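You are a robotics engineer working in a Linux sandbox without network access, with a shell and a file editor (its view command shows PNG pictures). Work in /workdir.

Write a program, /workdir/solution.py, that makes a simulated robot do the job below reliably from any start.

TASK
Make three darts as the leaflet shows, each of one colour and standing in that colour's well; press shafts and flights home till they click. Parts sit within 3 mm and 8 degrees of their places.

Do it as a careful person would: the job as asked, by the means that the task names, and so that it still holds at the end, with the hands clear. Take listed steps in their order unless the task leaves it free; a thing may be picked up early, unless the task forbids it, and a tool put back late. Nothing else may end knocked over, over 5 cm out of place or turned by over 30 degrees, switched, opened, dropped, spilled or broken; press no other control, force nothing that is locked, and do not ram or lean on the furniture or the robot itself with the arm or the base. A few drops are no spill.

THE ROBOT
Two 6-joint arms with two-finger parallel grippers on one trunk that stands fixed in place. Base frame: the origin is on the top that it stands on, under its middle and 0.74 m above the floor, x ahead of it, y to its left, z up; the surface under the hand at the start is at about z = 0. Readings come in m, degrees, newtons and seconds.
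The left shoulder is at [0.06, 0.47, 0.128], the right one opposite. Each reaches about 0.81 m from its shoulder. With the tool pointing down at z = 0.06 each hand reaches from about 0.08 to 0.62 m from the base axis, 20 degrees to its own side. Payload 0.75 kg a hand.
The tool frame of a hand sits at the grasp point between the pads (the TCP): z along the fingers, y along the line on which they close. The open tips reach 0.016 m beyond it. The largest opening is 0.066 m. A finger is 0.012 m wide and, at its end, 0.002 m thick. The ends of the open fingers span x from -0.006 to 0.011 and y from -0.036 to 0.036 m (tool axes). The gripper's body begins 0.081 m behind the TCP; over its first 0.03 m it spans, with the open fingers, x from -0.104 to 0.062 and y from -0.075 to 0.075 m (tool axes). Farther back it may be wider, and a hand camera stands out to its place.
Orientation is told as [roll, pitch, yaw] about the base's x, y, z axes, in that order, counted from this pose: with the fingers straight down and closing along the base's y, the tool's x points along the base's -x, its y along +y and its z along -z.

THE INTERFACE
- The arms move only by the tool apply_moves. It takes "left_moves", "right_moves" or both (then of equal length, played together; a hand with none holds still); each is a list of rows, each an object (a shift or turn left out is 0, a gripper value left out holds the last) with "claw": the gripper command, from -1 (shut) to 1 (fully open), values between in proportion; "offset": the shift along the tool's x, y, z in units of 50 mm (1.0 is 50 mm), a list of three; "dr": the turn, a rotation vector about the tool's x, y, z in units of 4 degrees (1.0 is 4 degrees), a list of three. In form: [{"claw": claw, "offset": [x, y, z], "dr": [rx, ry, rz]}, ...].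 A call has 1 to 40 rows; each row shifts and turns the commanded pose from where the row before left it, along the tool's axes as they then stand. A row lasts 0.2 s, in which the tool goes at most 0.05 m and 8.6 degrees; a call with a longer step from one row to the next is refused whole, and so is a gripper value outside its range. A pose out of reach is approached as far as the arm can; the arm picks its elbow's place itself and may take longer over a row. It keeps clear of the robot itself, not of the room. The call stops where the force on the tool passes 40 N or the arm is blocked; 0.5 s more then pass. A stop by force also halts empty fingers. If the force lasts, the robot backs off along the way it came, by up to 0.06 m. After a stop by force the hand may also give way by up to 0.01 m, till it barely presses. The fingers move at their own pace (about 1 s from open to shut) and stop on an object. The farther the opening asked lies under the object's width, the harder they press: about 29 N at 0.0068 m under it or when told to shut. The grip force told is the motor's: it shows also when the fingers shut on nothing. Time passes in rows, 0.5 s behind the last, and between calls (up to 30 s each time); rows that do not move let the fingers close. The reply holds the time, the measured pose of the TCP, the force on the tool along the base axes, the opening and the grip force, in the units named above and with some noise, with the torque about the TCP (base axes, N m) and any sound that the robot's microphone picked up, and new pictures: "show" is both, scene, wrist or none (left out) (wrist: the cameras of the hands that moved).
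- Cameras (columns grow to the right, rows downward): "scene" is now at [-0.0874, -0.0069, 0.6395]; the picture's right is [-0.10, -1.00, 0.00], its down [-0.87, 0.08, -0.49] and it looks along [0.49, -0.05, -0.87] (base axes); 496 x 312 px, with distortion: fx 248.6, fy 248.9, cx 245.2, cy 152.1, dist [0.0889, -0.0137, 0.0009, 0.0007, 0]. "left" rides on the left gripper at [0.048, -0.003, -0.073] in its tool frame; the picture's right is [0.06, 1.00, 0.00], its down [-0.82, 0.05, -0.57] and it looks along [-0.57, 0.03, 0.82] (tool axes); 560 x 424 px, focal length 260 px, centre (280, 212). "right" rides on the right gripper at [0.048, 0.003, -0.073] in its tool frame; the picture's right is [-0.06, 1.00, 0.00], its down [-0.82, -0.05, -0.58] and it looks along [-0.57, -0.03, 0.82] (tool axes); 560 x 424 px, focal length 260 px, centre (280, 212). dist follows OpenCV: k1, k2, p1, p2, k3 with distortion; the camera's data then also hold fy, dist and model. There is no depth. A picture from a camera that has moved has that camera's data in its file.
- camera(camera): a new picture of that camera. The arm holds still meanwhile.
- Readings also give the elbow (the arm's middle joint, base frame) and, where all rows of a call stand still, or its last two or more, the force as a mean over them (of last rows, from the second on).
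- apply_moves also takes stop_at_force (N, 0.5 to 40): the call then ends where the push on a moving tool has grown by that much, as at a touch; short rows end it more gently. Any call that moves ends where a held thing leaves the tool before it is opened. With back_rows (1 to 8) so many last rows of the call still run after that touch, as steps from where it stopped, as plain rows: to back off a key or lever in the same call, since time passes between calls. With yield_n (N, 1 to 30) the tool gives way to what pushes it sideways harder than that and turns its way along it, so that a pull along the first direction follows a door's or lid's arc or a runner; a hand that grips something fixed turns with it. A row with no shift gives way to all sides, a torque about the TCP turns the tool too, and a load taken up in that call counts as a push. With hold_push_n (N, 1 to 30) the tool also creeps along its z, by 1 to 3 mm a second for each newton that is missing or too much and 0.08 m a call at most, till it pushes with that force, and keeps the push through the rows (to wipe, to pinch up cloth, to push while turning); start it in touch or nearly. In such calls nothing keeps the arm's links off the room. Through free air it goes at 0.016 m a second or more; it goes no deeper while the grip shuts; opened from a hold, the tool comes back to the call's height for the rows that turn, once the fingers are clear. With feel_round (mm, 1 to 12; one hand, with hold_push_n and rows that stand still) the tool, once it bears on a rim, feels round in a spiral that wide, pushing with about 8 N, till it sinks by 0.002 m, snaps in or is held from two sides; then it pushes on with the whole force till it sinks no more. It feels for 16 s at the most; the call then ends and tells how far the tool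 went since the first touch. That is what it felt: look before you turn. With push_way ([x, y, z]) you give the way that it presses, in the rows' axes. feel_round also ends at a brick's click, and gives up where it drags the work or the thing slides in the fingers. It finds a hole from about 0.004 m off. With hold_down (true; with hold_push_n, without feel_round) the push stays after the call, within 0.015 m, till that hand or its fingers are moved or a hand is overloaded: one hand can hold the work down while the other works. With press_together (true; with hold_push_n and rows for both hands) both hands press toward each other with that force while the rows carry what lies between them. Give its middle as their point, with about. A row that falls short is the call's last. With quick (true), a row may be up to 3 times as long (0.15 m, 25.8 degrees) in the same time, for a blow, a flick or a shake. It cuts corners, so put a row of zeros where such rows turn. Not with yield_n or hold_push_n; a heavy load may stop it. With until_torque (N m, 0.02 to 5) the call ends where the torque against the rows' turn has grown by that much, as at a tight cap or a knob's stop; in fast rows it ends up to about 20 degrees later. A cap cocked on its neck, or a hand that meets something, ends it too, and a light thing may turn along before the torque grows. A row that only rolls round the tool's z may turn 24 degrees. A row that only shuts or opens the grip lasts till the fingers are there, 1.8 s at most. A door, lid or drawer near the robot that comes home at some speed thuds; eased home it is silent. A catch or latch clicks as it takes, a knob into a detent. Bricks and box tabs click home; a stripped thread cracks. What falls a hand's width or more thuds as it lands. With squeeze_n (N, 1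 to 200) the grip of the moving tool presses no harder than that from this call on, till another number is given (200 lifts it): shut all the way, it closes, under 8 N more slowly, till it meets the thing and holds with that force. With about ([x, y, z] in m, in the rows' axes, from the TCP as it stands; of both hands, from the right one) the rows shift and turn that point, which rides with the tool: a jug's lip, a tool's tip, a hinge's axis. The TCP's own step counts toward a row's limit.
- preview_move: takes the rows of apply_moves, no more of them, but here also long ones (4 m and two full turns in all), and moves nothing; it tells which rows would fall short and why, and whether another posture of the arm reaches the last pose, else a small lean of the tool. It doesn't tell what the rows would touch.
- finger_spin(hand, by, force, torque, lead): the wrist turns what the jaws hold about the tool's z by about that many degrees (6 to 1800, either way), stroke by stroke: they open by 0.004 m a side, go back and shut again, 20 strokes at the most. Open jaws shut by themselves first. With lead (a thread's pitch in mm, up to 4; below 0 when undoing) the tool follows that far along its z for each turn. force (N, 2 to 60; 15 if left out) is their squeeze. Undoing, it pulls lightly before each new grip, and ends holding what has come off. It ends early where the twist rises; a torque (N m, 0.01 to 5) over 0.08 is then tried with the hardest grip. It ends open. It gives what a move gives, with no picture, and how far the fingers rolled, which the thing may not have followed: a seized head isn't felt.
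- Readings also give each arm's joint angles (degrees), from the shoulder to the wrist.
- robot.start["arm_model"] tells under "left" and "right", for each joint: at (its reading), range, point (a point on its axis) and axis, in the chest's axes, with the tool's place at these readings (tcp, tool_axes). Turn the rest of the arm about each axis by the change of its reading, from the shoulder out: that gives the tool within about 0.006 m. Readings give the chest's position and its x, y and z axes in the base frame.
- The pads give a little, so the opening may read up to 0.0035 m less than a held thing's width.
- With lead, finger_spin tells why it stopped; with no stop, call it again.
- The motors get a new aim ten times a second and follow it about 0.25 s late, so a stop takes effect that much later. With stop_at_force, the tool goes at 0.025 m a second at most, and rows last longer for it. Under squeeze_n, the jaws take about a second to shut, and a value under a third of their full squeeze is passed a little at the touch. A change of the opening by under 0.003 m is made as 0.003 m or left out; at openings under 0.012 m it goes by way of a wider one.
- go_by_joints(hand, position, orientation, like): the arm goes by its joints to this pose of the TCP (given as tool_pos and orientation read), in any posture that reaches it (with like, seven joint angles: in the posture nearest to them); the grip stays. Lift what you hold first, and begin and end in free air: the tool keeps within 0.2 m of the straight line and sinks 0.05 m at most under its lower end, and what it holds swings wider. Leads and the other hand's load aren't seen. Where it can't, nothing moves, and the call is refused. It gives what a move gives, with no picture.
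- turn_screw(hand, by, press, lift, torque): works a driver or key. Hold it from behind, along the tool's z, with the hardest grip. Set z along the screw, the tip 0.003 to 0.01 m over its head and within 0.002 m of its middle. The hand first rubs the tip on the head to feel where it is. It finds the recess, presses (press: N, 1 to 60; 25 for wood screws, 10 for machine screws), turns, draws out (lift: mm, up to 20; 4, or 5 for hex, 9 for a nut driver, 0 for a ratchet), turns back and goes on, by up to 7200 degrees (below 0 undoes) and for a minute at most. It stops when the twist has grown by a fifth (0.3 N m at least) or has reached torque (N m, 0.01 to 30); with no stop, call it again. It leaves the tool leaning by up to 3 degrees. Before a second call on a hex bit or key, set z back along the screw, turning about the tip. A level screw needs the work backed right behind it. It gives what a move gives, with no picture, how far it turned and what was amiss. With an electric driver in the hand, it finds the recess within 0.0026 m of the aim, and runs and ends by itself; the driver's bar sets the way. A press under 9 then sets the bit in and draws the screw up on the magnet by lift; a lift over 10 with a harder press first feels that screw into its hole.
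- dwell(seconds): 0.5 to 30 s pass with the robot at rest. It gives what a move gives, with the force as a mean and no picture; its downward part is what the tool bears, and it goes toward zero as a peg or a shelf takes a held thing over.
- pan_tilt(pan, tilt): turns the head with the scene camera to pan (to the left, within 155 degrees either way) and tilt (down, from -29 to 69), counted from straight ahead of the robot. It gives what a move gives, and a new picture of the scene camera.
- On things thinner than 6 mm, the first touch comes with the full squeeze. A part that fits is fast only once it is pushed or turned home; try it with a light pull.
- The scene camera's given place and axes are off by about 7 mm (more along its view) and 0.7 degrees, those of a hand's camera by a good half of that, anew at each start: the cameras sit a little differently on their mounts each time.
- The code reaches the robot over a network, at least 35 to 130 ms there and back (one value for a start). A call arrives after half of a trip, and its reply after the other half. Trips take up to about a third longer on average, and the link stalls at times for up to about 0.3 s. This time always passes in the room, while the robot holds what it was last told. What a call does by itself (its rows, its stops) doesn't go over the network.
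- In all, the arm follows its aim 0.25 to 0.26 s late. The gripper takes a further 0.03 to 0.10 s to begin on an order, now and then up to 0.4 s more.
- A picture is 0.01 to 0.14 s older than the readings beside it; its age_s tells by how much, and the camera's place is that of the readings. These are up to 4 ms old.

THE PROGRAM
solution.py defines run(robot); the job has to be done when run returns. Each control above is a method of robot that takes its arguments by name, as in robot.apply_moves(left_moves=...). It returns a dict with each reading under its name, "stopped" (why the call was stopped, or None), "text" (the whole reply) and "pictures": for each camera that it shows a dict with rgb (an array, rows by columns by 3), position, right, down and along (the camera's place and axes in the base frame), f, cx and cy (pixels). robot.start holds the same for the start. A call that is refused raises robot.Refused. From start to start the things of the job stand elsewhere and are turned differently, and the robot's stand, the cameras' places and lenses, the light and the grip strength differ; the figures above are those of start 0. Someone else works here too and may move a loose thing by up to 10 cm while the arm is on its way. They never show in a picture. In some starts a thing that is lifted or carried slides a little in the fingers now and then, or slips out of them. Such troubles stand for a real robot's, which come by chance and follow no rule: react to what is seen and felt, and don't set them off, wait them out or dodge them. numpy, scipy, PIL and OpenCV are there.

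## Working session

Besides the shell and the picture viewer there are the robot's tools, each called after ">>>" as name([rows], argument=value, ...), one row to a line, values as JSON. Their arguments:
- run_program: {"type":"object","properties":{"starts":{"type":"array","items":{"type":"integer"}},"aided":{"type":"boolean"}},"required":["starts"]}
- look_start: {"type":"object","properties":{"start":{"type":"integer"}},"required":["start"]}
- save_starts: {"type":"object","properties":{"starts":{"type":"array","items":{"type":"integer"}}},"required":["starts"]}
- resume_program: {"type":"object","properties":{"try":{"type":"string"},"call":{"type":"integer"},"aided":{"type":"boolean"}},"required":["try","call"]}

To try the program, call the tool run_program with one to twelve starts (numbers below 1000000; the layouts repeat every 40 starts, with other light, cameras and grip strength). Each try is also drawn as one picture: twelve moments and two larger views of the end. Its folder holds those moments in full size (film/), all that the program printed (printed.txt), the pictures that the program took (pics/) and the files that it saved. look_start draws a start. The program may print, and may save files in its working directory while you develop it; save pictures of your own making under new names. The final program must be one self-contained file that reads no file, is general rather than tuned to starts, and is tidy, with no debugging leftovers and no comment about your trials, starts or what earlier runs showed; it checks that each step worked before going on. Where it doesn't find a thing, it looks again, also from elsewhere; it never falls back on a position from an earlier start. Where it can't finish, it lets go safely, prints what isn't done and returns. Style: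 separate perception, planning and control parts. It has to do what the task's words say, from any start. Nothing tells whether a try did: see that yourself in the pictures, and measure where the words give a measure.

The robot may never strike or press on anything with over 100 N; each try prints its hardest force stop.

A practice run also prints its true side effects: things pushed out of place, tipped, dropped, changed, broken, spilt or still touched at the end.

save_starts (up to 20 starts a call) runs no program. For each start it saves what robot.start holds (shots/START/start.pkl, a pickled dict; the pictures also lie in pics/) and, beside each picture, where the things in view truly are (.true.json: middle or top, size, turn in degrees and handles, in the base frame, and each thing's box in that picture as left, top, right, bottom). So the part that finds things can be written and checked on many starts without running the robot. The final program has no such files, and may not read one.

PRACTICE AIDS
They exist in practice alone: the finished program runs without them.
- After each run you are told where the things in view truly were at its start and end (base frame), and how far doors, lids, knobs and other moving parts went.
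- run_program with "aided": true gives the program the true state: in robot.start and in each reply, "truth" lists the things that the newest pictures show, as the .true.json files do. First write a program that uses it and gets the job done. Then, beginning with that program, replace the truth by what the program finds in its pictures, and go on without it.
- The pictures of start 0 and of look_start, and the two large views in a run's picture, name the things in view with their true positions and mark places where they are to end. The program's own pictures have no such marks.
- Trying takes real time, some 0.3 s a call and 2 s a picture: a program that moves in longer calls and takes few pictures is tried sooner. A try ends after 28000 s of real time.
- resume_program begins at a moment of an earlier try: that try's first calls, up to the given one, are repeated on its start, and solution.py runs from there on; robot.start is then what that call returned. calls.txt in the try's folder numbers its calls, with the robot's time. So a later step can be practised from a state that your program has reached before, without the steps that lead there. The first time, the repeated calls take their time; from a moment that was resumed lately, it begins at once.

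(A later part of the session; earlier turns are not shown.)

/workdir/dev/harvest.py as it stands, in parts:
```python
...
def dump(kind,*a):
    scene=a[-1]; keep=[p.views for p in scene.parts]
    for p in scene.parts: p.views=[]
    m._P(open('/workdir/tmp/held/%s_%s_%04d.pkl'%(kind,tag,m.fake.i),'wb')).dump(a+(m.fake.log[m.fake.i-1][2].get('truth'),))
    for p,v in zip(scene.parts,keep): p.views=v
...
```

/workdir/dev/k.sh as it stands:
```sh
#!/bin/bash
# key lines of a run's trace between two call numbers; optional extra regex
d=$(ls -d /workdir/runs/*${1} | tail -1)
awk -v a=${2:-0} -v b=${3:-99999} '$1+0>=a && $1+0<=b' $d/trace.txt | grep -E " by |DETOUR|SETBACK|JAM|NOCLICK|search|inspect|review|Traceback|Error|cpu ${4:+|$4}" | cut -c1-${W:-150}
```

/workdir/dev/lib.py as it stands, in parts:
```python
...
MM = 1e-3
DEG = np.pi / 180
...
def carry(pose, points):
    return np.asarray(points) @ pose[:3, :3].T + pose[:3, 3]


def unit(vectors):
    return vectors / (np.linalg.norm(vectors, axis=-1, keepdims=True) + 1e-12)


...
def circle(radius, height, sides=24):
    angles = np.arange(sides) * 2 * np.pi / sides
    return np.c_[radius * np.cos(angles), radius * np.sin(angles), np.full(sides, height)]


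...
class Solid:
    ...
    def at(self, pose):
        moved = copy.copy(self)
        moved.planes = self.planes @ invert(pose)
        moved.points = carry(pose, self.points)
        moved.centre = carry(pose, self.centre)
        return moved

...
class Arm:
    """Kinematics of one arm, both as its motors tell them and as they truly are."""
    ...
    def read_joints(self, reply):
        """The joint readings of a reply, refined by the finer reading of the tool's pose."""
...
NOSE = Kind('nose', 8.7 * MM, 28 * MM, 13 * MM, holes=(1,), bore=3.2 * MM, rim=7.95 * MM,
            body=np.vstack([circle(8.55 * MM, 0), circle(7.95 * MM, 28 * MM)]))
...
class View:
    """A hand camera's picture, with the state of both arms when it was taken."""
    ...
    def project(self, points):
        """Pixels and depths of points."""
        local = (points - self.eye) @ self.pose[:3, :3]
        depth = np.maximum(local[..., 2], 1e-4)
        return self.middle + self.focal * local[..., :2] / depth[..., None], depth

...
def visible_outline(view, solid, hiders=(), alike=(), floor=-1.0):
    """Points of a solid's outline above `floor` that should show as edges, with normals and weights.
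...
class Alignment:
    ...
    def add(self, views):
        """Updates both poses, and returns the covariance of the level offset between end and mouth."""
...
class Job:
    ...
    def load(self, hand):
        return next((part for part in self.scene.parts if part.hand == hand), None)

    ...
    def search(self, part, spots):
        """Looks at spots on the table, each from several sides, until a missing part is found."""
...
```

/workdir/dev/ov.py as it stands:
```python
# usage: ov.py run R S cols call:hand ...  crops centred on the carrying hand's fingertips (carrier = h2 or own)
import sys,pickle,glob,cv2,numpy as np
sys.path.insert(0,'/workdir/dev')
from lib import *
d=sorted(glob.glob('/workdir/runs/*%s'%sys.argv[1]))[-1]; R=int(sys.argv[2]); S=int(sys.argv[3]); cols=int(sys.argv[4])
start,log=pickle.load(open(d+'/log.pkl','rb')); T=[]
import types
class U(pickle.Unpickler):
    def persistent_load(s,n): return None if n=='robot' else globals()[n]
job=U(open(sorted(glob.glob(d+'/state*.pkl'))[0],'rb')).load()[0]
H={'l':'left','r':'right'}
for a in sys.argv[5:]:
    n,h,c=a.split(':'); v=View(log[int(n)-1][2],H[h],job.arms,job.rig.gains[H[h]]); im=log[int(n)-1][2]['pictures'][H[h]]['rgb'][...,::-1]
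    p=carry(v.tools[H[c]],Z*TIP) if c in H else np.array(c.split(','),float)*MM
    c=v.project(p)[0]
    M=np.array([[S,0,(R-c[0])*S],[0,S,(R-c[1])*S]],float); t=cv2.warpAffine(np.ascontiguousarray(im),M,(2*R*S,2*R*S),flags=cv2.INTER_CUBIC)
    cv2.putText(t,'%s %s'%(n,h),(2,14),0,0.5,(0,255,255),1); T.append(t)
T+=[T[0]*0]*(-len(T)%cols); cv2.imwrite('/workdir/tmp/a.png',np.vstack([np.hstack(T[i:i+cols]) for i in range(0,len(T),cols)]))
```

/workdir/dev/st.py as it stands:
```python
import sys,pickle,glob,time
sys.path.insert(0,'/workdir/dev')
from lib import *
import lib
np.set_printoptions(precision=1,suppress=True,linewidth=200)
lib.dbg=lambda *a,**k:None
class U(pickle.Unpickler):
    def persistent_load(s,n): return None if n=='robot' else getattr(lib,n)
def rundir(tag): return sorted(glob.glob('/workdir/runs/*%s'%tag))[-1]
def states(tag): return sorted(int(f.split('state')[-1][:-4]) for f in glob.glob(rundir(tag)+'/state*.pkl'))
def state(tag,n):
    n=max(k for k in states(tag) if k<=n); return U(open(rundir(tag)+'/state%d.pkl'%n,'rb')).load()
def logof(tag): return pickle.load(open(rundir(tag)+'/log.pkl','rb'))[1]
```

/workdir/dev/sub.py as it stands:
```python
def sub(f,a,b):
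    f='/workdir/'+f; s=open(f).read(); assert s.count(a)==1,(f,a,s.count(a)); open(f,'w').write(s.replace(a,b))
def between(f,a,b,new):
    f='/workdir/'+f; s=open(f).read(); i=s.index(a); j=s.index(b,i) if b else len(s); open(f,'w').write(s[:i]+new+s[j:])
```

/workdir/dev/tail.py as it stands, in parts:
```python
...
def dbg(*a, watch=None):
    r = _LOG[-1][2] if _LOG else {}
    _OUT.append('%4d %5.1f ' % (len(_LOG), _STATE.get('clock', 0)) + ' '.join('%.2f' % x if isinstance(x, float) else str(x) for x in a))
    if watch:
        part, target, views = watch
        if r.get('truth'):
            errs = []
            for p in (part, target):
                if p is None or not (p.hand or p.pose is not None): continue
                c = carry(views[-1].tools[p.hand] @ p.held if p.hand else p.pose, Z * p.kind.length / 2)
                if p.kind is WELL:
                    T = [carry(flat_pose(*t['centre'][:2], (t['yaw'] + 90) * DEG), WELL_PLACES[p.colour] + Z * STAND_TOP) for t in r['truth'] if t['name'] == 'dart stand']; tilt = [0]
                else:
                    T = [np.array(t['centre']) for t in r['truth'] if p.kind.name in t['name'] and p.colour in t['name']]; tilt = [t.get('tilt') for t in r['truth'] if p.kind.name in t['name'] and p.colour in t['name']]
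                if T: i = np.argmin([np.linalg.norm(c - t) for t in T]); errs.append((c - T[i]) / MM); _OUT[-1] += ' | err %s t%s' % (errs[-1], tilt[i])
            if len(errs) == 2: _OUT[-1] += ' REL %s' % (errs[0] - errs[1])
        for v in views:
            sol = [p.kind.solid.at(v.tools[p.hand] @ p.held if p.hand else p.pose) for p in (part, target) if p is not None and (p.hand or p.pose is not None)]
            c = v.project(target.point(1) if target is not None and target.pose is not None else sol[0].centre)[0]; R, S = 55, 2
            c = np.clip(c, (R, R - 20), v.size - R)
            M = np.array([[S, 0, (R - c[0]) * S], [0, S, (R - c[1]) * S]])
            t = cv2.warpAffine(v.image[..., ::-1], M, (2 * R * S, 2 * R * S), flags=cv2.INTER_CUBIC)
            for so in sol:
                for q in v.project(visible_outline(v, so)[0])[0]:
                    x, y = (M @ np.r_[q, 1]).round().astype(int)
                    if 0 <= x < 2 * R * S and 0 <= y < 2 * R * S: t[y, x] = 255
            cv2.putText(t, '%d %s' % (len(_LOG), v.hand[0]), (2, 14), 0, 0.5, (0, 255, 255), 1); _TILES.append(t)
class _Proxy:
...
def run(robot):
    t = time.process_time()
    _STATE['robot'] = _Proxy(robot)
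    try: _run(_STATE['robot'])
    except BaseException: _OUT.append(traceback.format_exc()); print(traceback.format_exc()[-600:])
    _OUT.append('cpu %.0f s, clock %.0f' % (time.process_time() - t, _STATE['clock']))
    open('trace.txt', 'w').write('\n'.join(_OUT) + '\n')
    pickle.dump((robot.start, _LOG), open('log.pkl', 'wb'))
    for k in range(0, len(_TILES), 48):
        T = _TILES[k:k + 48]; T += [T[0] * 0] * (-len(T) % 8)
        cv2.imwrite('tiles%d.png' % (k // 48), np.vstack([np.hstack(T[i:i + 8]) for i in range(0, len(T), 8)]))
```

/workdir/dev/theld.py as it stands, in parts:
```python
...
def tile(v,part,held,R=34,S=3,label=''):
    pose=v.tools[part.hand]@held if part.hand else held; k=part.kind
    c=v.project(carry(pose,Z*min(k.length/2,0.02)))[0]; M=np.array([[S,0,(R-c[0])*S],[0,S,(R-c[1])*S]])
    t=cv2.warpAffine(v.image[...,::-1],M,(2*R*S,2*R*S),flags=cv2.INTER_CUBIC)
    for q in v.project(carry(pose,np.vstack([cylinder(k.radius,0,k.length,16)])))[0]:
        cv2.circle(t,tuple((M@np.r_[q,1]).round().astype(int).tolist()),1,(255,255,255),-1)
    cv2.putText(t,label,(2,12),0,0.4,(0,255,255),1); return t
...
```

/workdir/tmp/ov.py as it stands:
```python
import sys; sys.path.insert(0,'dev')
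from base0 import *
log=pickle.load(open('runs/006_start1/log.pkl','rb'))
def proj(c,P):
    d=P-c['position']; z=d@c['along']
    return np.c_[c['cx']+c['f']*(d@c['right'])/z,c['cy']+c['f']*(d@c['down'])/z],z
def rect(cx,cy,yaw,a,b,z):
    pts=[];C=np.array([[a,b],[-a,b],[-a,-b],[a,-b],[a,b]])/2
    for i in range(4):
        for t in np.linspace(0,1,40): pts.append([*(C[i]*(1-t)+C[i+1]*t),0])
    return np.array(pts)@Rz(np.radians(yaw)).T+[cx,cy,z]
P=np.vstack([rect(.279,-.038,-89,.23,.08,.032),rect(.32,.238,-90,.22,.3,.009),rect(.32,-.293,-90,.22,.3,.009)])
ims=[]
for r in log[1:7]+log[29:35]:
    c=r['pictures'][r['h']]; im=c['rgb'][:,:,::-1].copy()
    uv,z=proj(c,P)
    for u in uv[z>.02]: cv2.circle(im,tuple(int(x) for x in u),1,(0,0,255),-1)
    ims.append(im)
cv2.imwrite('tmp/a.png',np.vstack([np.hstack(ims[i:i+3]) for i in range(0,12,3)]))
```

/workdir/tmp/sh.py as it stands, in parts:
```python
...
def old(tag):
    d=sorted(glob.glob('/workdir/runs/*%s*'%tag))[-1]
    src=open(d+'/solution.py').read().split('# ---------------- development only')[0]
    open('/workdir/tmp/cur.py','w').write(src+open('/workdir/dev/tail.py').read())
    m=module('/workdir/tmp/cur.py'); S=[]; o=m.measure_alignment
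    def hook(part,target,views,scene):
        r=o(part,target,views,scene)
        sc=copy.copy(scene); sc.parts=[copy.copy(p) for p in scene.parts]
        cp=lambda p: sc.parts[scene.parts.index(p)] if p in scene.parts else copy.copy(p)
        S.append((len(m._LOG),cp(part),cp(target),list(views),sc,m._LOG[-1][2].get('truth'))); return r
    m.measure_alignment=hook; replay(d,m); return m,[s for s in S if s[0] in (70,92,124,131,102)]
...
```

View /workdir/tmp/a.png

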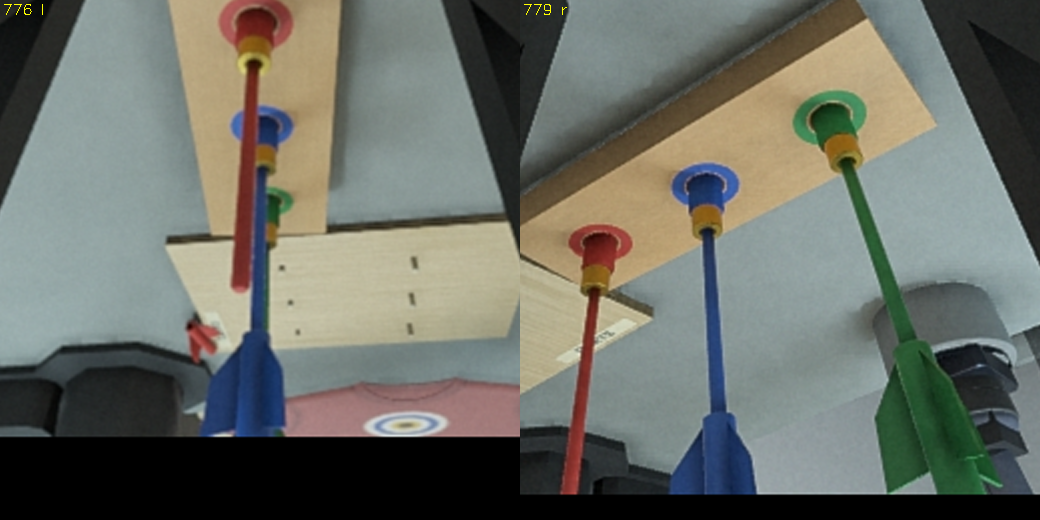

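```bash
cd /workdir; d=runs/028_start0; awk '/blue nose by/{p=1} /red nose by/{p=0} p' $d/trace.txt | grep -E " by |line up|   in |JAM|placed|SETBACK|search" | cut -c1-170 | awk '{l[NR]=$0} END{for(i=1;i<=NR;i++) if (l[i] !~ /line up/ || l[i+1] !~ /line up/) print l[i]}' | head -42; W=170 dev/k.sh 028_start0 400 900 "reach|grip" | head -60
```

```text
  83 116.6 blue nose by left cost 0.0 tilt 0.00
 106 157.4   line up [-0.1 -0.6  4.7] lean 0.1 sd [0.3 0.3] | err [-0.7 -2.3  1.1] t4 | err [-0.6 -2.8  0.4] t0 REL [-0.1  0.4  0.7]
 106 157.4    in [-0.1 -0.6  4.7] [1.4, -2.2, 1.9] 28.50 None
 107 158.9    in [ 0.2 -1.4 -0.5] [0.0, 0.6, 3.8] 29.10 None
 108 160.0    in [ 0.3 -1.2 -1. ] [2.3, -4.2, 12.0] 28.90 None
 108 160.0   JAM blue nose
 129 191.9   line up [0.5 0.  4.9] lean 0.3 sd [0.2 0.3] | err [-1.9 -3.6  2. ] t4 | err [-1.4 -3.6  1.1] t0 REL [-0.6  0.   0.9]
 129 191.9    in [0.5 0.  4.9] [0.9, -3.0, 2.2] 28.50 None
 130 193.5    in [ 0.9 -0.3 -1. ] [-0.2, -1.4, 4.9] 29.10 None
 131 194.6    in [ 0.8 -0.3 -1.3] [-0.8, -0.5, 10.3] 28.80 None
 131 194.6   JAM blue nose
 144 211.7   line up [0.4 0.3 1.8] lean 0.4 sd [0.3 0.3] | err [-2.1 -3.3  1.1] t4 | err [-1.5 -3.5  1.2] t0 REL [-0.5  0.2 -0.1]
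 144 211.7    in [0.4 0.3 1.8] [1.2, -1.5, 2.2] 29.30 None
 145 213.3    in [ 0.7 -1.2 -0.9] [2.9, -5.0, 10.5] 29.40 None
 145 213.3   JAM blue nose
 166 244.8   line up [ 0.3 -0.4  4.2] lean 0.3 sd [0.2 0.3] | err [-1.8 -2.7  1.7] t4 | err [-1.1 -3.4  1.5] t0 REL [-0.7  0.7  0.3]
 166 244.8    in [ 0.3 -0.4  4.2] [1.0, -3.7, 1.9] 29.10 None
 167 246.4    in [ 0.7 -0.7  0.4] [1.0, -0.7, 3.1] 28.60 None
 168 247.4    in [ 0.9 -1.1 -1. ] [0.4, -1.1, 5.6] 29.20 None
 169 248.5    in [ 0.7 -1.  -1.2] [1.3, -1.4, 14.3] 28.50 None
 169 248.5   JAM blue nose
 171 250.5 SETBACK blue nose the blue nose does not go in
 186 269.3   search blue nose [166.   24.3  25. ] 1 [165.8  23.3  14. ] None
 186 269.3 blue nose by left cost 0.0 tilt 12.00
 205 295.7   line up [ 0.1 -0.2  4.6] lean 0.3 sd [0.3 0.3] | err [-0.8 -3.3  3.4] t5 | err [-1.  -3.2  1.7] t0 REL [ 0.2 -0.1  1.6]
 205 295.7    in [ 0.1 -0.2  4.6] [-2.7, 6.1, 0.7] 28.90 None
 206 297.2    in [ 0.7 -1.  -0.9] [-0.8, 2.5, 5.0] 29.10 None
 207 298.3    in [ 0.6 -1.  -1.2] [1.1, -0.1, 9.6] 29.00 None
 207 298.3   JAM blue nose
 218 316.8   line up [-0.5 -0.2  4.1] lean 0.4 sd [0.3 0.3] | err [ 1.1 -1.3  2.2] t2 | err [ 0.4 -2.1  1.1] t0 REL [0.6 0.8 1.1]
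 218 316.8    in [-0.5 -0.2  4.1] [0.1, -1.2, 3.1] 29.10 None
 219 318.3    in [-0.  -0.7 -1.3] [-0.4, -1.1, 5.4] 28.90 None
 220 319.4    in [-0.  -0.4 -5.5] [0.2, -1.2, 2.8] 28.90 None
 221 320.4    in [-0.2 -0.4 -8.7] [0.3, -0.3, 3.2] 28.80 None
 222 321.5    in [-0.1 -0.5 -9.2] [0.6, -2.4, 10.0] 28.70 None
 222 321.5    in [-0.1 -0.5 -9.2] [0.6, -2.4, 10.0] 28.70 None
 226 326.2   placed blue nose blue  | err [-0.2 -3.4  0.1] t0 | err [ 0.4 -2.1  1.1] t0 REL [-0.6 -1.3 -1. ]
 400 602.8   grip 13.40 29.10 purchase 10.25
 422 637.5   JAM brass collar
 453 685.7 brass collar DETOUR 9.05 7.24 False
 456 692.3   reach True moved 1.1 turned 3.8 [-3.6 -0.5 44.2]
 459 696.4   reach True moved 0.3 turned 5.2 [-0.1  0.4 -1.2] | err [-3.  -5.6  1.3] t90
 460 697.6   grip 10.60 28.90 purchase 5.94
 461 698.7 SETBACK red collar the fingers missed the brass collar
 467 705.5   search brass collar [ 468.  -271.6   25. ] 1 [ 467.4 -268.9    7.2] None
 470 709.8   inspect brass collar [0.1 1.  0. ] | err [-2.3 -5.5  0.5] t90
 470 709.8 brass collar DETOUR 7.17 5.27 False
 473 718.4   reach True moved 1.3 turned 1.5 [-0.9 -1.5 43.7]
 476 722.4   reach True moved 0.7 turned 9.4 [-0.  -0.1 -0.3] | err [-2.8 -5.3  1.5] t90
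 477 723.7   grip 10.70 28.80 purchase 3.94
 478 725.0 SETBACK red collar the fingers missed the brass collar
 484 731.2   search brass collar [ 467.2 -268.3   25. ] 1 [ 464.8 -268.4    7.2] None
 603 887.3   inspect brass collar [ 1.  -0.1 -0. ] | err [-1.9 -6.   0.2] t90
 603 887.3 brass collar DETOUR inf 7.77 False
 606 894.4   reach True moved 0.5 turned 1.1 [-5.3 -3.  48.1]
 611 902.4   reach True moved 0.1 turned 0.4 [-0.4 -0.4 -1.4] | err [-2.1 -6.3  0.5] t90
 612 903.7   grip 13.40 28.90 purchase 8.25
 623 920.1   search brass collar [ 419.9 -322.1   33.5] 1 [ 418.  -326.4   15.7] None
 626 925.7   inspect brass collar [0.9 0.4 0. ] | err [-2.2 -5.1  0. ] t90
 626 925.7 brass collar by right cost 3.5 tilt 76.00
 629 934.5   reach True moved 0.8 turned 0.0 [ 1.   4.8 43.3]
 632 938.5   reach True moved 0.1 turned 0.0 [ 0.5 -0.1 -1. ] | err [-2.6 -5.4  0.4] t90
 633 939.6   grip 13.60 29.20 purchase 8.12
 660 978.6 green flight by right cost 3.1 tilt 54.00
 663 986.6   reach True moved 4.9 turned 3.5 [-0.1 -5.3 52.6]
 666 990.9   reach True moved 2.1 turned 1.6 [-0.7 -1.   1.5] | err [-5.7 -5.2 -2.3] t84
 667 992.1   grip 10.20 28.60 purchase 13.25
 688 1024.0 blue flight by left cost 2.5 tilt 44.00
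 691 1030.6   reach True moved 0.2 turned 1.8 [-1.5  0.9 45.3]
 697 1040.5   reach True moved 0.7 turned 1.7 [ 1.1  0.  -2. ] | err [-1.4 -4.3  3.3] t85
 702 1049.0   reach True moved 0.2 turned 0.3 [ 1.1 -1.   0.1] | err [-1.5 -4.1  3.3] t85
 703 1050.3   grip 10.60 28.80 purchase 14.31
 725 1082.6 red flight DETOUR 9.12 0.16 False
 728 1088.4   reach True moved 0.5 turned 1.5 [ 2.   0.3 45.8]
 732 1094.3   reach True moved 0.5 turned 2.3 [-0.3  0.6 -1.2] | err [-0.6 -1.3  3.5] t84
 733 1095.6   grip 10.40 28.90 purchase 14.19
 744 1108.4   search red flight [ 356.4 -129.1   25. ] 1 [ 343.1 -154.6    7.7] None
 744 1108.4 red flight DETOUR 6.51 0.31 False
 747 1113.3   reach True moved 1.2 turned 2.7 [ 0.3 -4.5 44.2]
 752 1121.0   reach True moved 1.7 turned 0.5 [ 0.2 -0.4 -2. ] | err [ 0.4 -7.4  3.9] t87
 754 1123.8   reach True moved 1.4 turned 0.6 [-0.6 -0.5 -1.5] | err [-0.1 -7.9  5. ] t87
 755 1125.1   grip 10.60 29.00 purchase 14.12
 766 1138.9   search red flight [ 363.5 -125.2   25. ] 1 [ 362.6 -151.5    8.5] None
 766 1138.9 red flight by right cost 4.5 tilt 34.00
 769 1142.8   reach True moved 0.2 turned 4.1 [ 7.8  0.7 43.3]
 773 1148.7   reach False moved 0.0 turned 0.0 [-0.1  0.6  0.4] | err [ 2.7 -4.3  2.2] t87
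 773 1148.7 SETBACK red flight the red flight is not where it was
 779 1156.7   search red flight [ 362.7 -151.3   25. ] 1 [ 362.3 -151.3    8.4] None
 779 1156.7 red flight by right cost 4.7 tilt 54.00
 782 1166.0   reach True moved 0.9 turned 1.1 [-6.5  3.  44.4]
 786 1171.9   reach True moved 1.1 turned 2.1 [ 0.2 -0.7 -0.8] | err [ 2.9 -4.1  1.8] t87
 787 1173.2   grip 10.60 28.60 purchase 14.25
 814 1221.0 SETBACK red flight the right hand cannot reach that far
```

```bash
cd /workdir; dev/py dev/ov.py 028_start0 45 3 4 453:r:467,-270,7 456:r:467,-270,7 459:r:467,-270,7 467:r:467,-270,7 470:r:467,-270,7 603:r:465,-270,7 773:r:r 786:r:r;  awk '$1>=440 && $1<=453' runs/028_start0/trace.txt | cut -c1-140 | tail -5; awk '$1>=800 && $1<=816' runs/028_start0/trace.txt | cut -c1-140 | grep -v -E "settle|support|held"; cat > tmp/g.py <<'EOF'
from st import *
import re
D={}
for d in sorted(glob.glob('/workdir/runs/02[78]_*')):
    L=open(d+'/trace.txt').read().split('\n'); hand=None
    for i,l in enumerate(L):
        m=re.search(r'(\w+) by (left|right)',l)
        if m: kind,hand=m.groups()
        if 'saved' in l and i+2<len(L) and '   in ' in L[i+1] and '   in ' in L[i+2]:
            a,b=[np.array(re.search(r'\[(.*?)\]',x).group(1).split(),float) for x in L[i+1:i+3]]
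            r=unit(np.array([0.21,-0.49 if hand=='left' else 0.45]))
            D.setdefault((kind,hand),[]).append(((b-a)[:2]@r,(b-a)[:2]@[-r[1],r[0]],(b-a)[2],a[:2]@r))
np.set_printoptions(precision=2)
for k,v in D.items(): v=np.array(v); print(k,len(v),v.mean(0),v.std(0))
EOF
dev/py tmp/g.py
```

```text
 449 680.4    in [  0.2  -0.4 -68.5] [0.5, 1.3, 1.9] 4.70 None
 450 681.3    in [  0.2  -0.6 -71.3] [-0.3, -0.2, 3.4] 4.80 None
 450 681.3    in [  0.2  -0.6 -71.3] [-0.3, -0.2, 3.4] 4.80 None
 453 685.7 saved 453
 453 685.7 brass collar DETOUR 9.05 7.24 False
 801 1205.2   line up [ 3.8 -0.1  4.8] lean 0.0 sd [0.1 0.1] | err [-3.6 -3.8 -0.8] t1 | err [-0.1 -3.6 -1.7] t0 REL [-3.5 -0.2  0.8]
 806 1213.6   line up [-0.2  0.1  4.6] lean 0.1 sd [0.1 0.1] | err [-4.5 -4.5 -1.2] t1 | err [-0.1 -3.6 -1.7] t0 REL [-4.3 -1.   0.6]
 806 1213.6 saved 806
 806 1213.6    in [-0.2  0.1  4.6] [0.0, -0.1, 3.8] 28.90 None
 806 1213.6    in [-0.2  0.1  4.6] [0.0, -0.1, 3.8] 28.90 None
 806 1213.6    in [-0.2  0.1  4.6] [0.0, -0.1, 3.8] 28.90 None
 807 1214.6    in [-1.7 -0.5 -0.9] [-0.4, -0.7, 2.8] 28.90 None
 808 1215.6    in [-1.1 -1.1 -3.6] [0.5, -1.2, 4.4] 29.20 None
 809 1216.5    in [-0.  -2.1 -8.2] [2.1, -0.2, 5.0] 28.80 None
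 810 1217.3    in [-1.3 -1.8 -9.7] [1.1, -0.3, 8.4] 28.30 None
 811 1218.2    in [ -1.1  -1.7 -10.4] [-0.2, -2.3, 9.8] 28.70 None
 812 1219.1    in [ -0.5  -3.2 -15.3] [1.8, 0.8, 9.9] 29.50 snap
 814 1221.0 SETBACK red flight the right hand cannot reach that far
 815 1221.0   travel left 1 [-37.2  41.6  45.6 -44.2  94.2 152.5]
('nose', 'right') 8 [ 0.44 -0.29 -6.5  -0.23] [0.62 0.32 1.13 0.41]
('nose', 'left') 41 [ 0.48  0.04 -5.62  0.02] [0.66 0.32 1.49 0.28]
('shaft', 'left') 30 [ 0.17  0.26 -6.73 -0.04] [0.59 0.53 2.4  0.4 ]
('collar', 'right') 26 [ 0.13  0.05 -5.95 -0.08] [0.58 0.29 2.7  0.32]
('flight', 'right') 25 [ 0.64 -0.17 -5.73 -0.09] [0.52 0.72 1.92 0.37]
('collar', 'left') 7 [ 0.17 -0.04 -5.56 -0.27] [0.45 0.24 2.87 0.19]
('flight', 'left') 4 [ 0.55  0.14 -7.28 -0.21] [0.23 0.47 1.45 0.25]Traceback (most recent call last):
  File "/workdir/dev/ov.py", line 13, in <module>
    n,h,c=a.split(':'); v=View(log[int(n)-1][2],H[h],job.arms,job.rig.gains[H[h]]); im=log[int(n)-1][2]['pictures'][H[h]]['rgb'][...,::-1]
                          ~~~~^^^^^^^^^^^^^^^^^^^^^^^^^^^^^^^^^^^^^^^^^^^^^^^^^^^^
  File "/workdir/dev/lib.py", line 532, in __init__
    picture = reply['pictures'][hand]
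              ~~~~~~~~~~~~~~~~~^^^^^^
KeyError: 'right'
```

View /workdir/tmp/a.png

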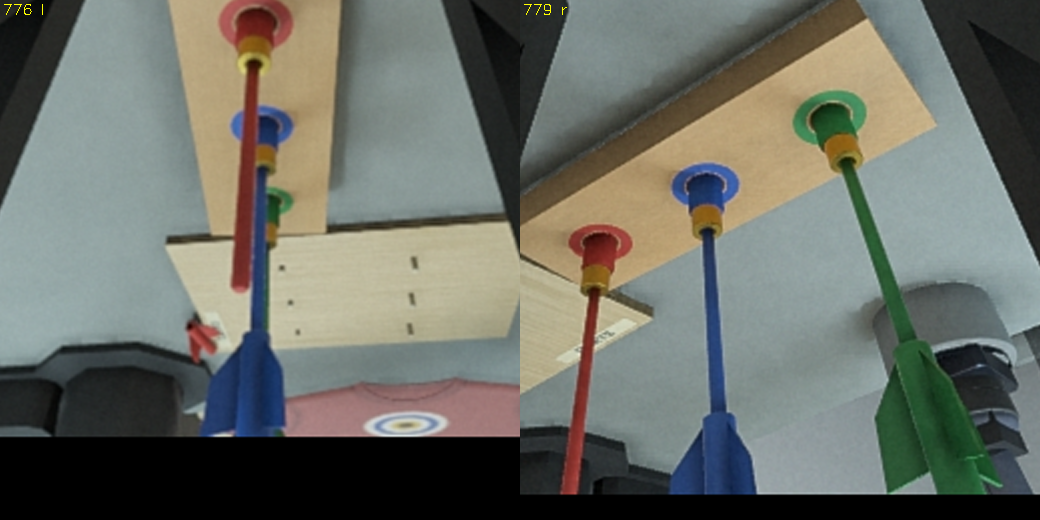

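```bash
cd /workdir; grep -n "inspect" runs/028_start0/trace.txt | cut -c1-120; dev/py dev/ov.py 028_start0 45 3 4 456:r:467,-270,7 459:r:467,-270,7 467:r:467,-270,7 470:r:467,-270,7 476:r:467,-270,7 603:r:465,-270,7 773:r:r 786:r:r; cat > tmp/g.py <<'EOF'
from st import *
log=logof('028_start0'); a=Arm('right')
for n in (806,812,814): print(a.read_joints(log[n-1][2])/DEG)
EOF
dev/py tmp/g.py
```

```text
344: 352 519.2   inspect brass collar [ 0.2  1.  -0. ] | err [-2.2 -5.5  0.6] t90
476: 470 709.8   inspect brass collar [0.1 1.  0. ] | err [-2.3 -5.5  0.5] t90
530: 603 887.3   inspect brass collar [ 1.  -0.1 -0. ] | err [-1.9 -6.   0.2] t90
544: 626 925.7   inspect brass collar [0.9 0.4 0. ] | err [-2.2 -5.1  0. ] t90
[ 64.3   8.1 100.8  31.   14.  -33. ]
[ 64.3   9.3 102.2  31.8  12.9 -33.4]
[ 64.3   9.3 102.2  32.5  12.7 -34.1]
```

View /workdir/tmp/a.png

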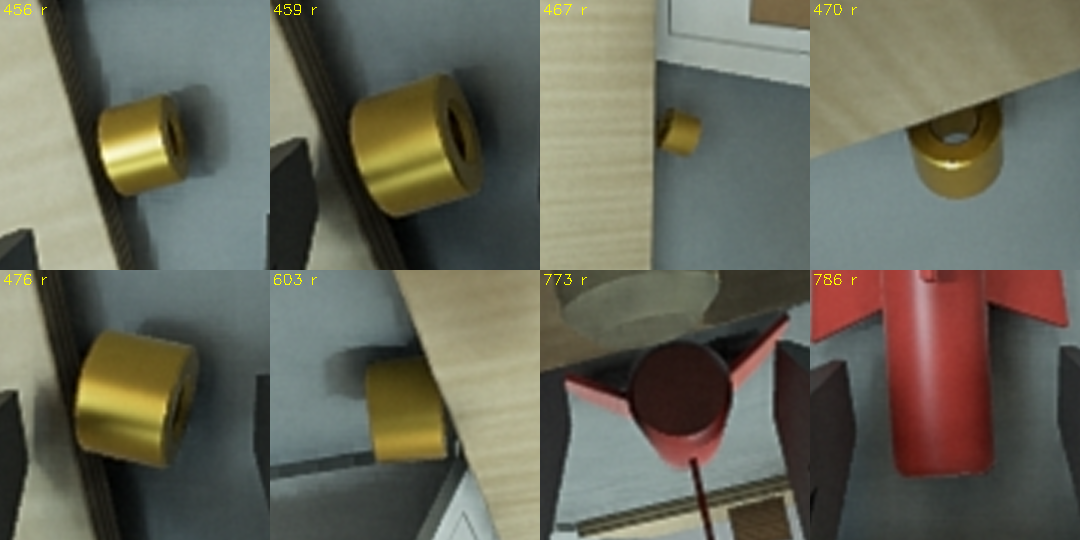

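```bash
cd /workdir; grep -h -c "reach " runs/028_*/trace.txt | tr '\n' ' '; grep "reach False" runs/028_*/trace.txt | cut -c1-140; W=170 dev/k.sh 028_start5 40 140 "reach|grip|line up" | head -20;  W=170 dev/k.sh 028_start5 540 700 "reach|grip" | head -40
```

```text
42 30 42 36 28 36 runs/028_start0/trace.txt: 773 1148.7   reach False moved 0.0 turned 0.0 [-0.1  0.6  0.4] | err [ 2.7 -4.3  2.2] t87
runs/028_start5/trace.txt: 554 839.4   reach False moved 0.0 turned 0.0 [-3.1  3.8 40.4]
runs/028_start5/trace.txt: 638 943.1   reach False moved 0.0 turned 0.0 [-2.6 -4.1 42.4]
  56  63.0 green nose DETOUR inf 1.64 False
  59  78.4   reach True moved 0.8 turned 0.0 [ 3.7  3.9 45. ]
  63  84.0   reach True moved 0.7 turned 0.0 [ 0.   1.4 -0.7] | err [ 0.8  3.4 -0.6] t0
  64  85.2   grip 15.60 33.10 purchase 14.31
  65  86.4 SETBACK green nose the green nose cannot be put in place as it is held
  78 105.0   search green nose [278.8 198.9  33.5] 1 [279.  200.1  16.9] None
  81 111.7   inspect green nose [-1.  -0.   0.1] | err [ 1.4  2.2 -0.3] t90
  81 111.7 green nose by left cost 1.3 tilt 64.00
  84 118.4   reach True moved 1.3 turned 0.2 [ 0.9 -0.7 43. ]
  87 122.2   reach True moved 1.0 turned 0.2 [-0.   0.8  0.5] | err [ 0.5  1.8 -0.9] t90
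  88 123.2   grip 15.30 32.80 purchase 13.88
  94 134.2   line up [ 1.6  0.2 27.7] lean 1.4 sd [0.1 0.2] | err [0.4 1.3 0.7] t2 | err [0.5 1.9 1. ] t0 REL [-0.1 -0.7 -0.3]
 102 147.9   line up [0.2 0.1 1.4] lean 0.4 sd [0.1 0.2] | err [0.7 1.5 1.3] t1 | err [0.9 2.2 0.9] t0 REL [-0.2 -0.8  0.4]
 110 156.2 blue nose by left cost 0.0 tilt 12.00
 113 165.9   reach True moved 0.4 turned 0.0 [-6.7 -1.6 47.2]
 116 169.7   reach True moved 0.5 turned 0.0 [-0.6  0.4 -0.5] | err [0.2 3.2 0.4] t0
 117 171.0   grip 15.90 33.40 purchase 14.75
 123 179.7   line up [-1.   4.3 31.8] lean 2.8 sd [0.4 0.4] | err [0.5 1.7 2.6] t1 | err [1.1 1.8 1.8] t0 REL [-0.6 -0.2  0.8]
 130 191.8   line up [0.3 0.1 4.7] lean 0.2 sd [0.3 0.3] | err [0.4 0.9 2.3] t2 | err [1.  1.8 1.6] t0 REL [-0.7 -0.8  0.7]
 132 194.3   JAM blue nose
 544 825.8 SETBACK blue flight a move was stopped: stopped in row 23 (right hand): the held thing left the tool; the commanded pose is now the measured one
 549 832.4   search blue flight [303.1 -18.8  25. ] 1 [355.  -16.4  13.6] None
 549 832.4 blue flight DETOUR 7.18 1.08 False
 554 839.4   reach False moved 0.0 turned 0.0 [-3.1  3.8 40.4]
 554 839.4 SETBACK blue flight the blue flight is not where it was
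 559 844.3   search blue flight [355.  -16.4  25. ] 1 [355.4 -13.1   5.7] None
 617 909.4 blue flight DETOUR 6.68 0.78 False
 620 918.2   reach True moved 1.1 turned 3.0 [-7.1  8.1 43.9]
 623 922.0   reach True moved 0.5 turned 1.0 [0.7 0.4 0.2] | err [ 1.4  2.  -4.7] t87
 624 923.0   grip 10.50 32.80 purchase 12.69
 635 935.9   search blue flight [309.4 155.9  33.5] 1 [293.  176.6  16.6] None
 635 935.9 blue flight by left cost 4.3 tilt 54.00
 638 943.1   reach False moved 0.0 turned 0.0 [-2.6 -4.1 42.4]
 638 943.1 SETBACK blue flight the blue flight is not where it was
 643 947.4   search blue flight [293.  176.6  33.5] 1 [329.1 221.7  17.5] None
 643 947.4 blue flight by left cost 3.7 tilt 54.00
 646 950.0   reach True moved 1.6 turned 1.3 [-6.3  1.7 47. ]
 650 955.6   reach True moved 2.0 turned 0.1 [-0.2 -0.4 -1.4] | err [-0.5  2.1 -4.5] t87
 651 956.7   grip 10.50 32.50 purchase 14.31
 674 992.5 red flight by right cost 2.6 tilt 44.00
 677 1000.2   reach True moved 0.3 turned 1.0 [ 0.8  3.  43.4]
 681 1005.9   reach True moved 0.1 turned 1.0 [ 0.5 -0.4 -0.6] | err [0.5 2.5 3.6] t84
 682 1007.1   grip 10.50 33.30 purchase 14.50
```

```bash
cd /workdir; W=170 dev/k.sh 028_start8 40 200 "reach|grip|line up|support|held" | head -32;  W=150 dev/k.sh 028_start8 640 1020 "   in |entered|survey" | head -70
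```

```text
  56  63.3 green nose by left cost 0.2 tilt 24.00
  59  76.5   reach True moved 0.2 turned 0.0 [ 2.9  4.1 45.4]
  64  84.0   reach True moved 0.3 turned 0.0 [-0.3  0.7  1.2] | err [ 1.3  2.1 -0.7] t0
  65  85.0   grip 17.00 32.60 purchase 12.69
  71  94.7     held first 0.67 0.24
  71  94.7     held best 0.67 0.24 10
  71  94.7     support green nose 0.58 [65, 11] [ 0.1  0.  -1.3] [-0.5 -0.9  0.3]
  71  94.7     support green well 0.98 [64, 28] [-1.  -0.4 -1.7] [-0.2 -0.2  0. ]
  71  94.7   line up [ 1.5  3.7 34.8] lean 4.1 sd [0.1 0.2] | err [ 0.6  2.  -1.9] t1 | err [ 1.4  1.4 -1.7] t0 REL [-0.8  0.6 -0.2]
  76 103.2     support green nose 0.61 [63, 12, 46] [ 0.3  0.  -0.6] [-0.1  0.7  0.2]
  76 103.2     support green well 0.97 [64, 28, 48, 22] [-1.2 -0.  -2.6] [-0.  -0.3 -0. ]
  76 103.2   line up [0.5 0.1 3.2] lean 1.6 sd [0.1 0.2] | err [ 0.9  2.4 -2.4] t3 | err [ 1.3  1.7 -2.6] t0 REL [-0.5  0.7  0.2]
  79 106.7   JAM green nose
  86 113.0     held first 0.65 0.21
  86 113.0     held best 0.65 0.21 10
  86 113.0     support green nose 0.59 [61, 29] [-0.1 -0.1 -0.2] [-0.2 -0.8  0.1]
  86 113.0     support green well 0.98 [63, 42] [-0.9 -0.5 -1.5] [-0.5 -0.3 -0. ]
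  86 113.0   line up [-0.5 -0.6 30.3] lean 1.8 sd [0.1 0.2] | err [ 0.7  1.9 -2.2] t1 | err [ 1.6  1.3 -1.5] t0 REL [-0.9  0.7 -0.7]
  91 121.6     support green nose 0.47 [59, 28, 42, 15] [-1.3 -0.   1.1] [-0.3  7.   0. ]
  91 121.6     support green well 0.97 [63, 42, 49, 32] [-1.1 -0.2 -1.9] [-0.6 -0.4  0. ]
  91 121.6   line up [0.8 0.8 3.7] lean 7.6 sd [0.1 0.2] | err [ 1.3  0.5 -2.3] t3 | err [ 1.4  1.6 -1.9] t0 REL [-0.2 -1.1 -0.4]
  99 135.3     support green nose 0.47 [43, 28, 27, 19, 44, 28] [-3.5 -0.2  3. ] [-0.9 16.5  0.6]
  99 135.3     support green well 0.98 [63, 42, 49, 32, 68, 42] [-1.  -0.4 -1.9] [-0.5 -0.3 -0. ]
  99 135.3   line up [-0.  -0.1 25.9] lean 9.6 sd [0.1 0.2] | err [ 0.3 -1.  -3.2] t6 | err [ 1.5  1.4 -1.9] t0 REL [-1.2 -2.4 -1.3]
 104 144.0     support green nose 0.53 [44, 27, 28, 20, 47, 27, 53, 25] [-3.8 -0.3  2.9] [-1.  18.   0.8]
 104 144.0     support green well 0.98 [64, 42, 49, 33, 69, 42, 72, 42] [-0.9 -0.4 -1.7] [-0.4 -0.3 -0. ]
 104 144.0   line up [-0.1  0.3 27. ] lean 1.4 sd [0.1 0.2] | err [ 0.4 -1.7 -1.6] t16 | err [ 1.6  1.3 -1.7] t0 REL [-1.1 -3.1  0.1]
 109 152.4     support green nose 0.40 [42, 27, 27, 21, 46, 28, 52, 27, 28, 16] [-3.8 -0.4  2.9] [-0.7 19.3  0.6]
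 109 152.4     support green well 0.97 [64, 42, 49, 33, 70, 42, 72, 43, 54, 33] [-1.  -0.3 -1.8] [-0.3 -0.3 -0. ]
 109 152.4   line up [-0.4  0.   5.3] lean 1.4 sd [0.1 0.2] | err [ 1.2 -0.9 -2.5] t17 | err [ 1.5  1.4 -1.8] t0 REL [-0.3 -2.3 -0.7]
 112 155.9   JAM green nose
 121 168.7     held first 0.62 0.27
 642 929.9    in [ 0.  -0.3  4.9] [1.3, 0.1, 3.6] 33.40 None
 643 931.7    in [-0.  -0.2 -1.1] [2.3, 0.6, 5.7] 33.30 None
 644 932.6    in [ 0.8  0.2 -1.1] [1.2, 0.4, 7.4] 33.20 None
 644 932.6    in [ 0.8  0.2 -1.1] [1.2, 0.4, 7.4] 33.20 None
 645 933.4    in [ 2.3 -0.6 -1.2] [-1.9, -2.2, 9.1] 33.00 None
 646 934.2    in [ 2.9 -1.6 -1.4] [-3.0, -4.2, 10.6] 32.90 None
 647 935.0    in [ 1.7 -1.  -1.4] [-3.1, -4.5, 13.1] 33.30 None
 649 936.6   entered? [-3.8 -2.1 -0.9] | err [ 0.  -2.6 -0.7] t1 | err [2.6 4.  0.2] t1 REL [-2.6 -6.6 -0.9]
 649 936.6    in [-3.8 -2.1 -0.9] [-1.1, -0.5, -2.0] 33.30 None
 649 936.6   JAM blue flight
 669 975.0    in [-0.2 -0.2  4.5] [-0.3, 1.1, 2.7] 32.90 None
 670 976.5    in [0.2 0.8 0.6] [-0.2, 1.7, 6.9] 32.80 None
 670 976.5    in [0.2 0.8 0.6] [-0.2, 1.7, 6.9] 32.80 None
 671 977.3    in [-1.5  1.4  0.5] [1.2, 2.6, 10.8] 33.10 None
 673 978.9   entered? [-0.2  2.  -0.4] | err [-1.1 -0.8 -1.8] t2 | err [ 2.6  3.3 -1.4] t1 REL [-3.7 -4.1 -0.5]
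 673 978.9    in [-0.2  2.  -0.4] [0.4, -2.0, -0.3] 33.30 None
 673 978.9   JAM blue flight
 693 1010.1    in [-0.1  0.   4.5] [-0.4, 0.1, 3.6] 32.30 None
 694 1011.7    in [-0.5  1.8  1.1] [-0.2, 1.1, 6.2] 33.00 None
 695 1012.7    in [-0.1  3.2  1. ] [-0.3, 2.0, 8.3] 32.80 None
 695 1012.7    in [-0.1  3.2  1. ] [-0.3, 2.0, 8.3] 32.80 None
 696 1013.5    in [-0.5  1.2  0.9] [-1.5, -2.4, 9.7] 33.20 None
 697 1014.3    in [-1.6  0.4  0.7] [-1.6, -3.0, 13.0] 33.10 None
 699 1015.8   entered? [-0.2  0.3  0.3] | err [-1.2 -1.2 -2.2] t1 | err [ 3.2  3.5 -1.5] t0 REL [-4.4 -4.7 -0.7]
 699 1015.8    in [-0.2  0.3  0.3] [1.1, 2.5, 0.5] 33.30 None
 699 1015.8   JAM blue flight
 720 1050.4    in [ 0.2 -0.1  3.7] [0.7, 0.6, 3.3] 32.90 None
 721 1051.9    in [1.7 1.4 0.5] [-1.3, -0.1, 7.0] 32.90 None
 721 1051.9    in [1.7 1.4 0.5] [-1.3, -0.1, 7.0] 32.90 None
 722 1052.9    in [0.5 0.6 0.4] [-0.8, -4.2, 10.3] 33.10 None
 723 1053.7    in [0.1 1.  0.3] [0.5, 0.4, 14.0] 33.90 None
 725 1055.2   entered? [1.2 3.5 0.6] | err [-1.3 -0.8 -1.8] t2 | err [ 1.9  2.9 -1.3] t0 REL [-3.1 -3.7 -0.4]
 725 1055.2    in [1.2 3.5 0.6] [-0.2, 0.4, 1.9] 32.80 None
 725 1055.2   JAM blue flight
 727 1057.8 SETBACK blue flight the blue flight does not go in
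 740 1074.6   search blue flight [118.8 -78.9  25. ] 1 [147.3 -76.8   8.9] None
 740 1074.6 blue flight DETOUR 6.90 1.81 False
 742 1082.6 SETBACK blue flight the right hand finds no clear way
 802 1151.0   survey [272.5 -26.6   0. ] []
 802 1151.0 blue flight by left cost 6.1 tilt 76.00
 804 1160.2 SETBACK blue flight the left hand finds no clear way
 806 1163.0 blue flight DETOUR 9.56 4.68 False
 823 1192.2 SETBACK blue flight the left hand finds no clear way
 827 1197.2 SETBACK blue flight the left hand finds no clear way
 829 1201.4 SETBACK blue flight the left hand finds no clear way
 845 1223.3   search blue flight [128.3   1.3  25. ] 1 [145.1  22.7   7.4] None
 903 1288.1   survey [272.5 -26.6   0. ] []
 903 1288.1 blue flight by left cost 4.3 tilt 44.00
 931 1346.2    in [0.3 0.2 5.6] [0.4, -0.8, 4.2] 33.00 None
 932 1347.8    in [ 0.1 -0.5 -1.9] [0.4, -0.4, 3.7] 33.10 None
 933 1348.8    in [-0.2 -1.8 -2.9] [-0.7, -0.9, 5.0] 32.70 None
 934 1349.8    in [ 1.3 -1.7 -4.6] [2.9, -2.0, 6.1] 32.60 None
 935 1350.7    in [ 0.9 -1.  -8.5] [0.5, -0.4, 6.4] 32.60 None
 936 1351.7    in [ 1.4 -2.7 -8.6] [1.1, -1.3, 8.7] 32.40 None
 936 1351.7    in [ 1.4 -2.7 -8.6] [1.1, -1.3, 8.7] 32.40 None
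 937 1352.5    in [  2.2  -0.8 -10.6] [0.3, 0.2, 9.4] 33.10 None
 938 1353.4    in [  0.3   1.8 -15.8] [0.1, 1.0, 10.7] 32.80 snap
 941 1356.8 red flight by right cost 3.4 tilt 54.00
 949 1370.5 SETBACK red flight the red flight is not where it was
 955 1376.1   search red flight [ 157.5 -217.2   25. ] 1 [ 156.6 -215.7   12.1] None
 955 1376.1 red flight DETOUR 16.81 0.08 False
 975 1401.8   search red flight [ 129.1 -150.3   25. ] 1 [ 146.7 -175.7    8.5] None
 975 1401.8 red flight by right cost 3.4 tilt 54.00
 998 1441.0    in [-0.2  0.5  3.7] [-0.3, 2.2, 2.3] 32.90 None
 999 1442.6    in [ 0.3  1.  -2.5] [0.9, 0.8, 3.7] 33.40 None
1000 1443.6    in [ 0.4  1.3 -3.5] [-1.0, 1.4, 4.7] 33.00 None
1001 1444.6    in [ 0.3  1.9 -4.6] [-0.5, 2.0, 6.1] 33.40 None
1001 1444.6    in [ 0.3  1.9 -4.6] [-0.5, 2.0, 6.1] 33.40 None
1002 1445.4    in [-1.2 -0.8 -9.9] [-0.2, -0.2, 5.1] 33.50 None
1003 1446.2    in [  0.1  -0.5 -10.1] [-0.9, -0.2, 9.3] 33.20 None
```

```bash
cd /workdir; cat > dev/tile.py <<'EOF'
# tile.py tag cols call ... : the debug tiles of those calls -> tmp/a.png
import sys,glob,re,cv2,numpy as np
d=sorted(glob.glob('/workdir/runs/*%s'%sys.argv[1]))[-1]; cols=int(sys.argv[2]); want=set(map(int,sys.argv[3:]))
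T=[]
for k in range(len(glob.glob(d+'/tiles*.png'))):
    im=cv2.imread(d+'/tiles%d.png'%k); T+=[im[y:y+220,x:x+220] for y in range(0,len(im),220) for x in range(0,1760,220)]
calls=list(map(int,open(d+'/tiles.txt').read().split()))
T=[t for t,c in zip(T,calls) if c in want]; T+=[T[0]*0]*(-len(T)%cols)
cv2.imwrite('/workdir/tmp/a.png',np.vstack([np.hstack(T[i:i+cols]) for i in range(0,len(T),cols)]))
EOF
cat > tmp/e.py <<'EOF'
from sub import *
sub('dev/tail.py',"_TILES.append(t)","_TILES.append(t); _STATE.setdefault('tiles', []).append(len(_LOG))")
sub('dev/tail.py',"    pickle.dump((robot.start","    open('tiles.txt', 'w').write(' '.join(map(str, _STATE.get('tiles', []))))\n    pickle.dump((robot.start")
EOF
dev/py tmp/e.py; dev/py dev/ov.py 028_start8 50 2 6 71:l:l 71:r:l 76:l:l 76:r:l 99:l:l 99:r:l 642:l:r 642:r:r 669:l:r 669:r:r 693:l:r 693:r:r; cat > tmp/g.py <<'EOF'
from st import *
log=logof('028_start8'); a=Arm('right')
for n in (642,643,669,670,693,694,720,721): print(a.read_joints(log[n-1][2])/DEG)
EOF
dev/py tmp/g.py; W=170 dev/k.sh 028_start8 112 200 "reach|grip" | head
```

```text
[ 57.6  -3.4 113.5  44.8  22.5 125.4]
[ 57.6  -3.1 114.7  48.5  21.2 121.2]
[  71.3   -3.   114.5  -51.9   23.5 -117.7]
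[  71.4   -2.8  115.5  -56.2   22.5 -113.3]
[  71.2   -3.   114.4  -51.1   24.  -117.2]
[  71.2   -2.8  115.1  -53.9   22.8 -114.5]
[  71.4   -2.8  114.3  -51.6   24.2 -115.6]
[  71.5   -2.5  115.2  -56.7   23.3 -110.8]
 112 155.9   JAM green nose
 126 175.4   JAM green nose
 148 210.4 SETBACK green nose the green nose is not seen where it should be
 163 230.8 SETBACK green nose the green nose is not seen where it should be
 176 247.1   search green nose [140.8  75.6  25. ] 1 [139.   75.9  13.9] None
```

View /workdir/tmp/a.png

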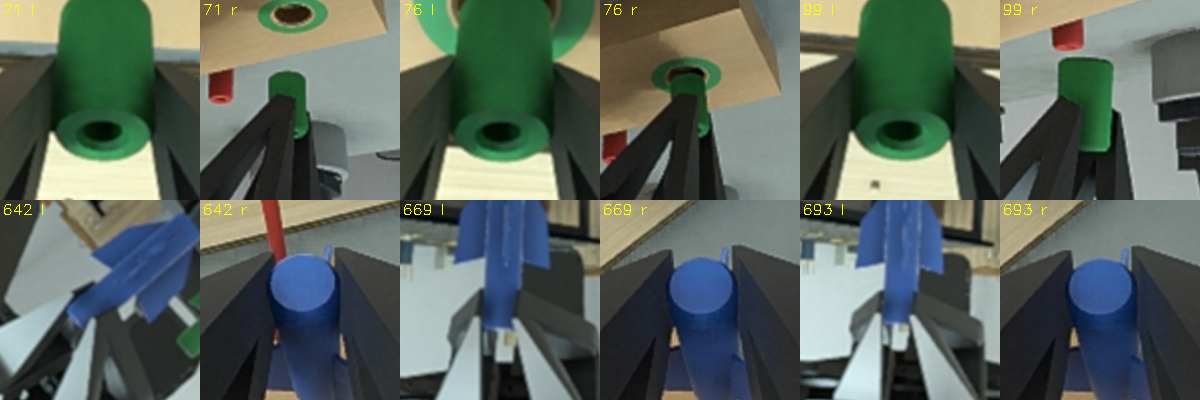

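```bash
cd /workdir; cat > tmp/g.py <<'EOF'
import json,glob,collections,re
S=collections.defaultdict(lambda:collections.defaultdict(set))
for f in glob.glob('/workdir/shots/*/pics/*.true.json'):
    st=int(f.split('/')[3]); d=json.load(open(f)); d=d if isinstance(d,list) else d.get('things',d)
    for t in d:
        k=t['name'].split()[-1]
        if k in('nose','collar','shaft','flight','stand'): S[k][tuple(sorted(t['size']))].add(st)
for k,v in S.items():
    print(k,[(tuple(round(x*1000) for x in s),len(st)) for s,st in sorted(v.items(),key=lambda e:-len(e[1]))][:9])
EOF
dev/py tmp/g.py; for s in 0 2 3 5 7 8; do awk '/nose (by|DETOUR)/{p=1} /shaft by/{p=0} p' runs/028_start$s/trace.txt | grep " grip " | awk '{printf "%s ", $4}'; echo; done; cat > tmp/g.py <<'EOF'
from st import *
job,part,goal,station=state('028_start8',76); log=logof('028_start8')
T=[]
for n,h in ((71,'left'),(76,'left'),(71,'right'),(99,'right')):
    v=View(log[n-1][2],h,job.arms,job.rig.gains[h]); pose=v.tools['left']@part.held
    c=v.project(carry(pose,Z*14*MM))[0]; R=60 if h=='left' else 30; S=180/R
    M=np.array([[S,0,(R-c[0])*S],[0,S,(R-c[1])*S]]); t=cv2.warpAffine(v.image[...,::-1],M,(360,360),flags=cv2.INTER_CUBIC)
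    for so,hol in ((NOSE.painted,0),(NOSE.rims[1],0),(NOSE.mouths[1],1)):
        p,nn,w=visible_outline(v,so.at(pose))
        for q in v.project(p)[0]: cv2.circle(t,tuple((M@np.r_[q,1]).round().astype(int).tolist()),1,(255,255,255),-1)
    T.append(t)
cv2.imwrite('/workdir/tmp/a.png',np.hstack(T))
EOF
dev/py tmp/g.py
```

```text
stand [((32, 80, 230), 40)]
nose [((18, 18, 28), 40)]
shaft [((6, 6, 120), 40)]
flight [((29, 34, 52), 40)]
collar [((11, 14, 15), 39)]
15.50 16.90 16.60 15.40 
15.40 15.40 14.80 15.10 
15.50 15.20 15.50 15.20 
15.60 15.30 15.90 16.80 
15.60 15.60 16.00 
17.00 14.70 15.00 16.50 
```

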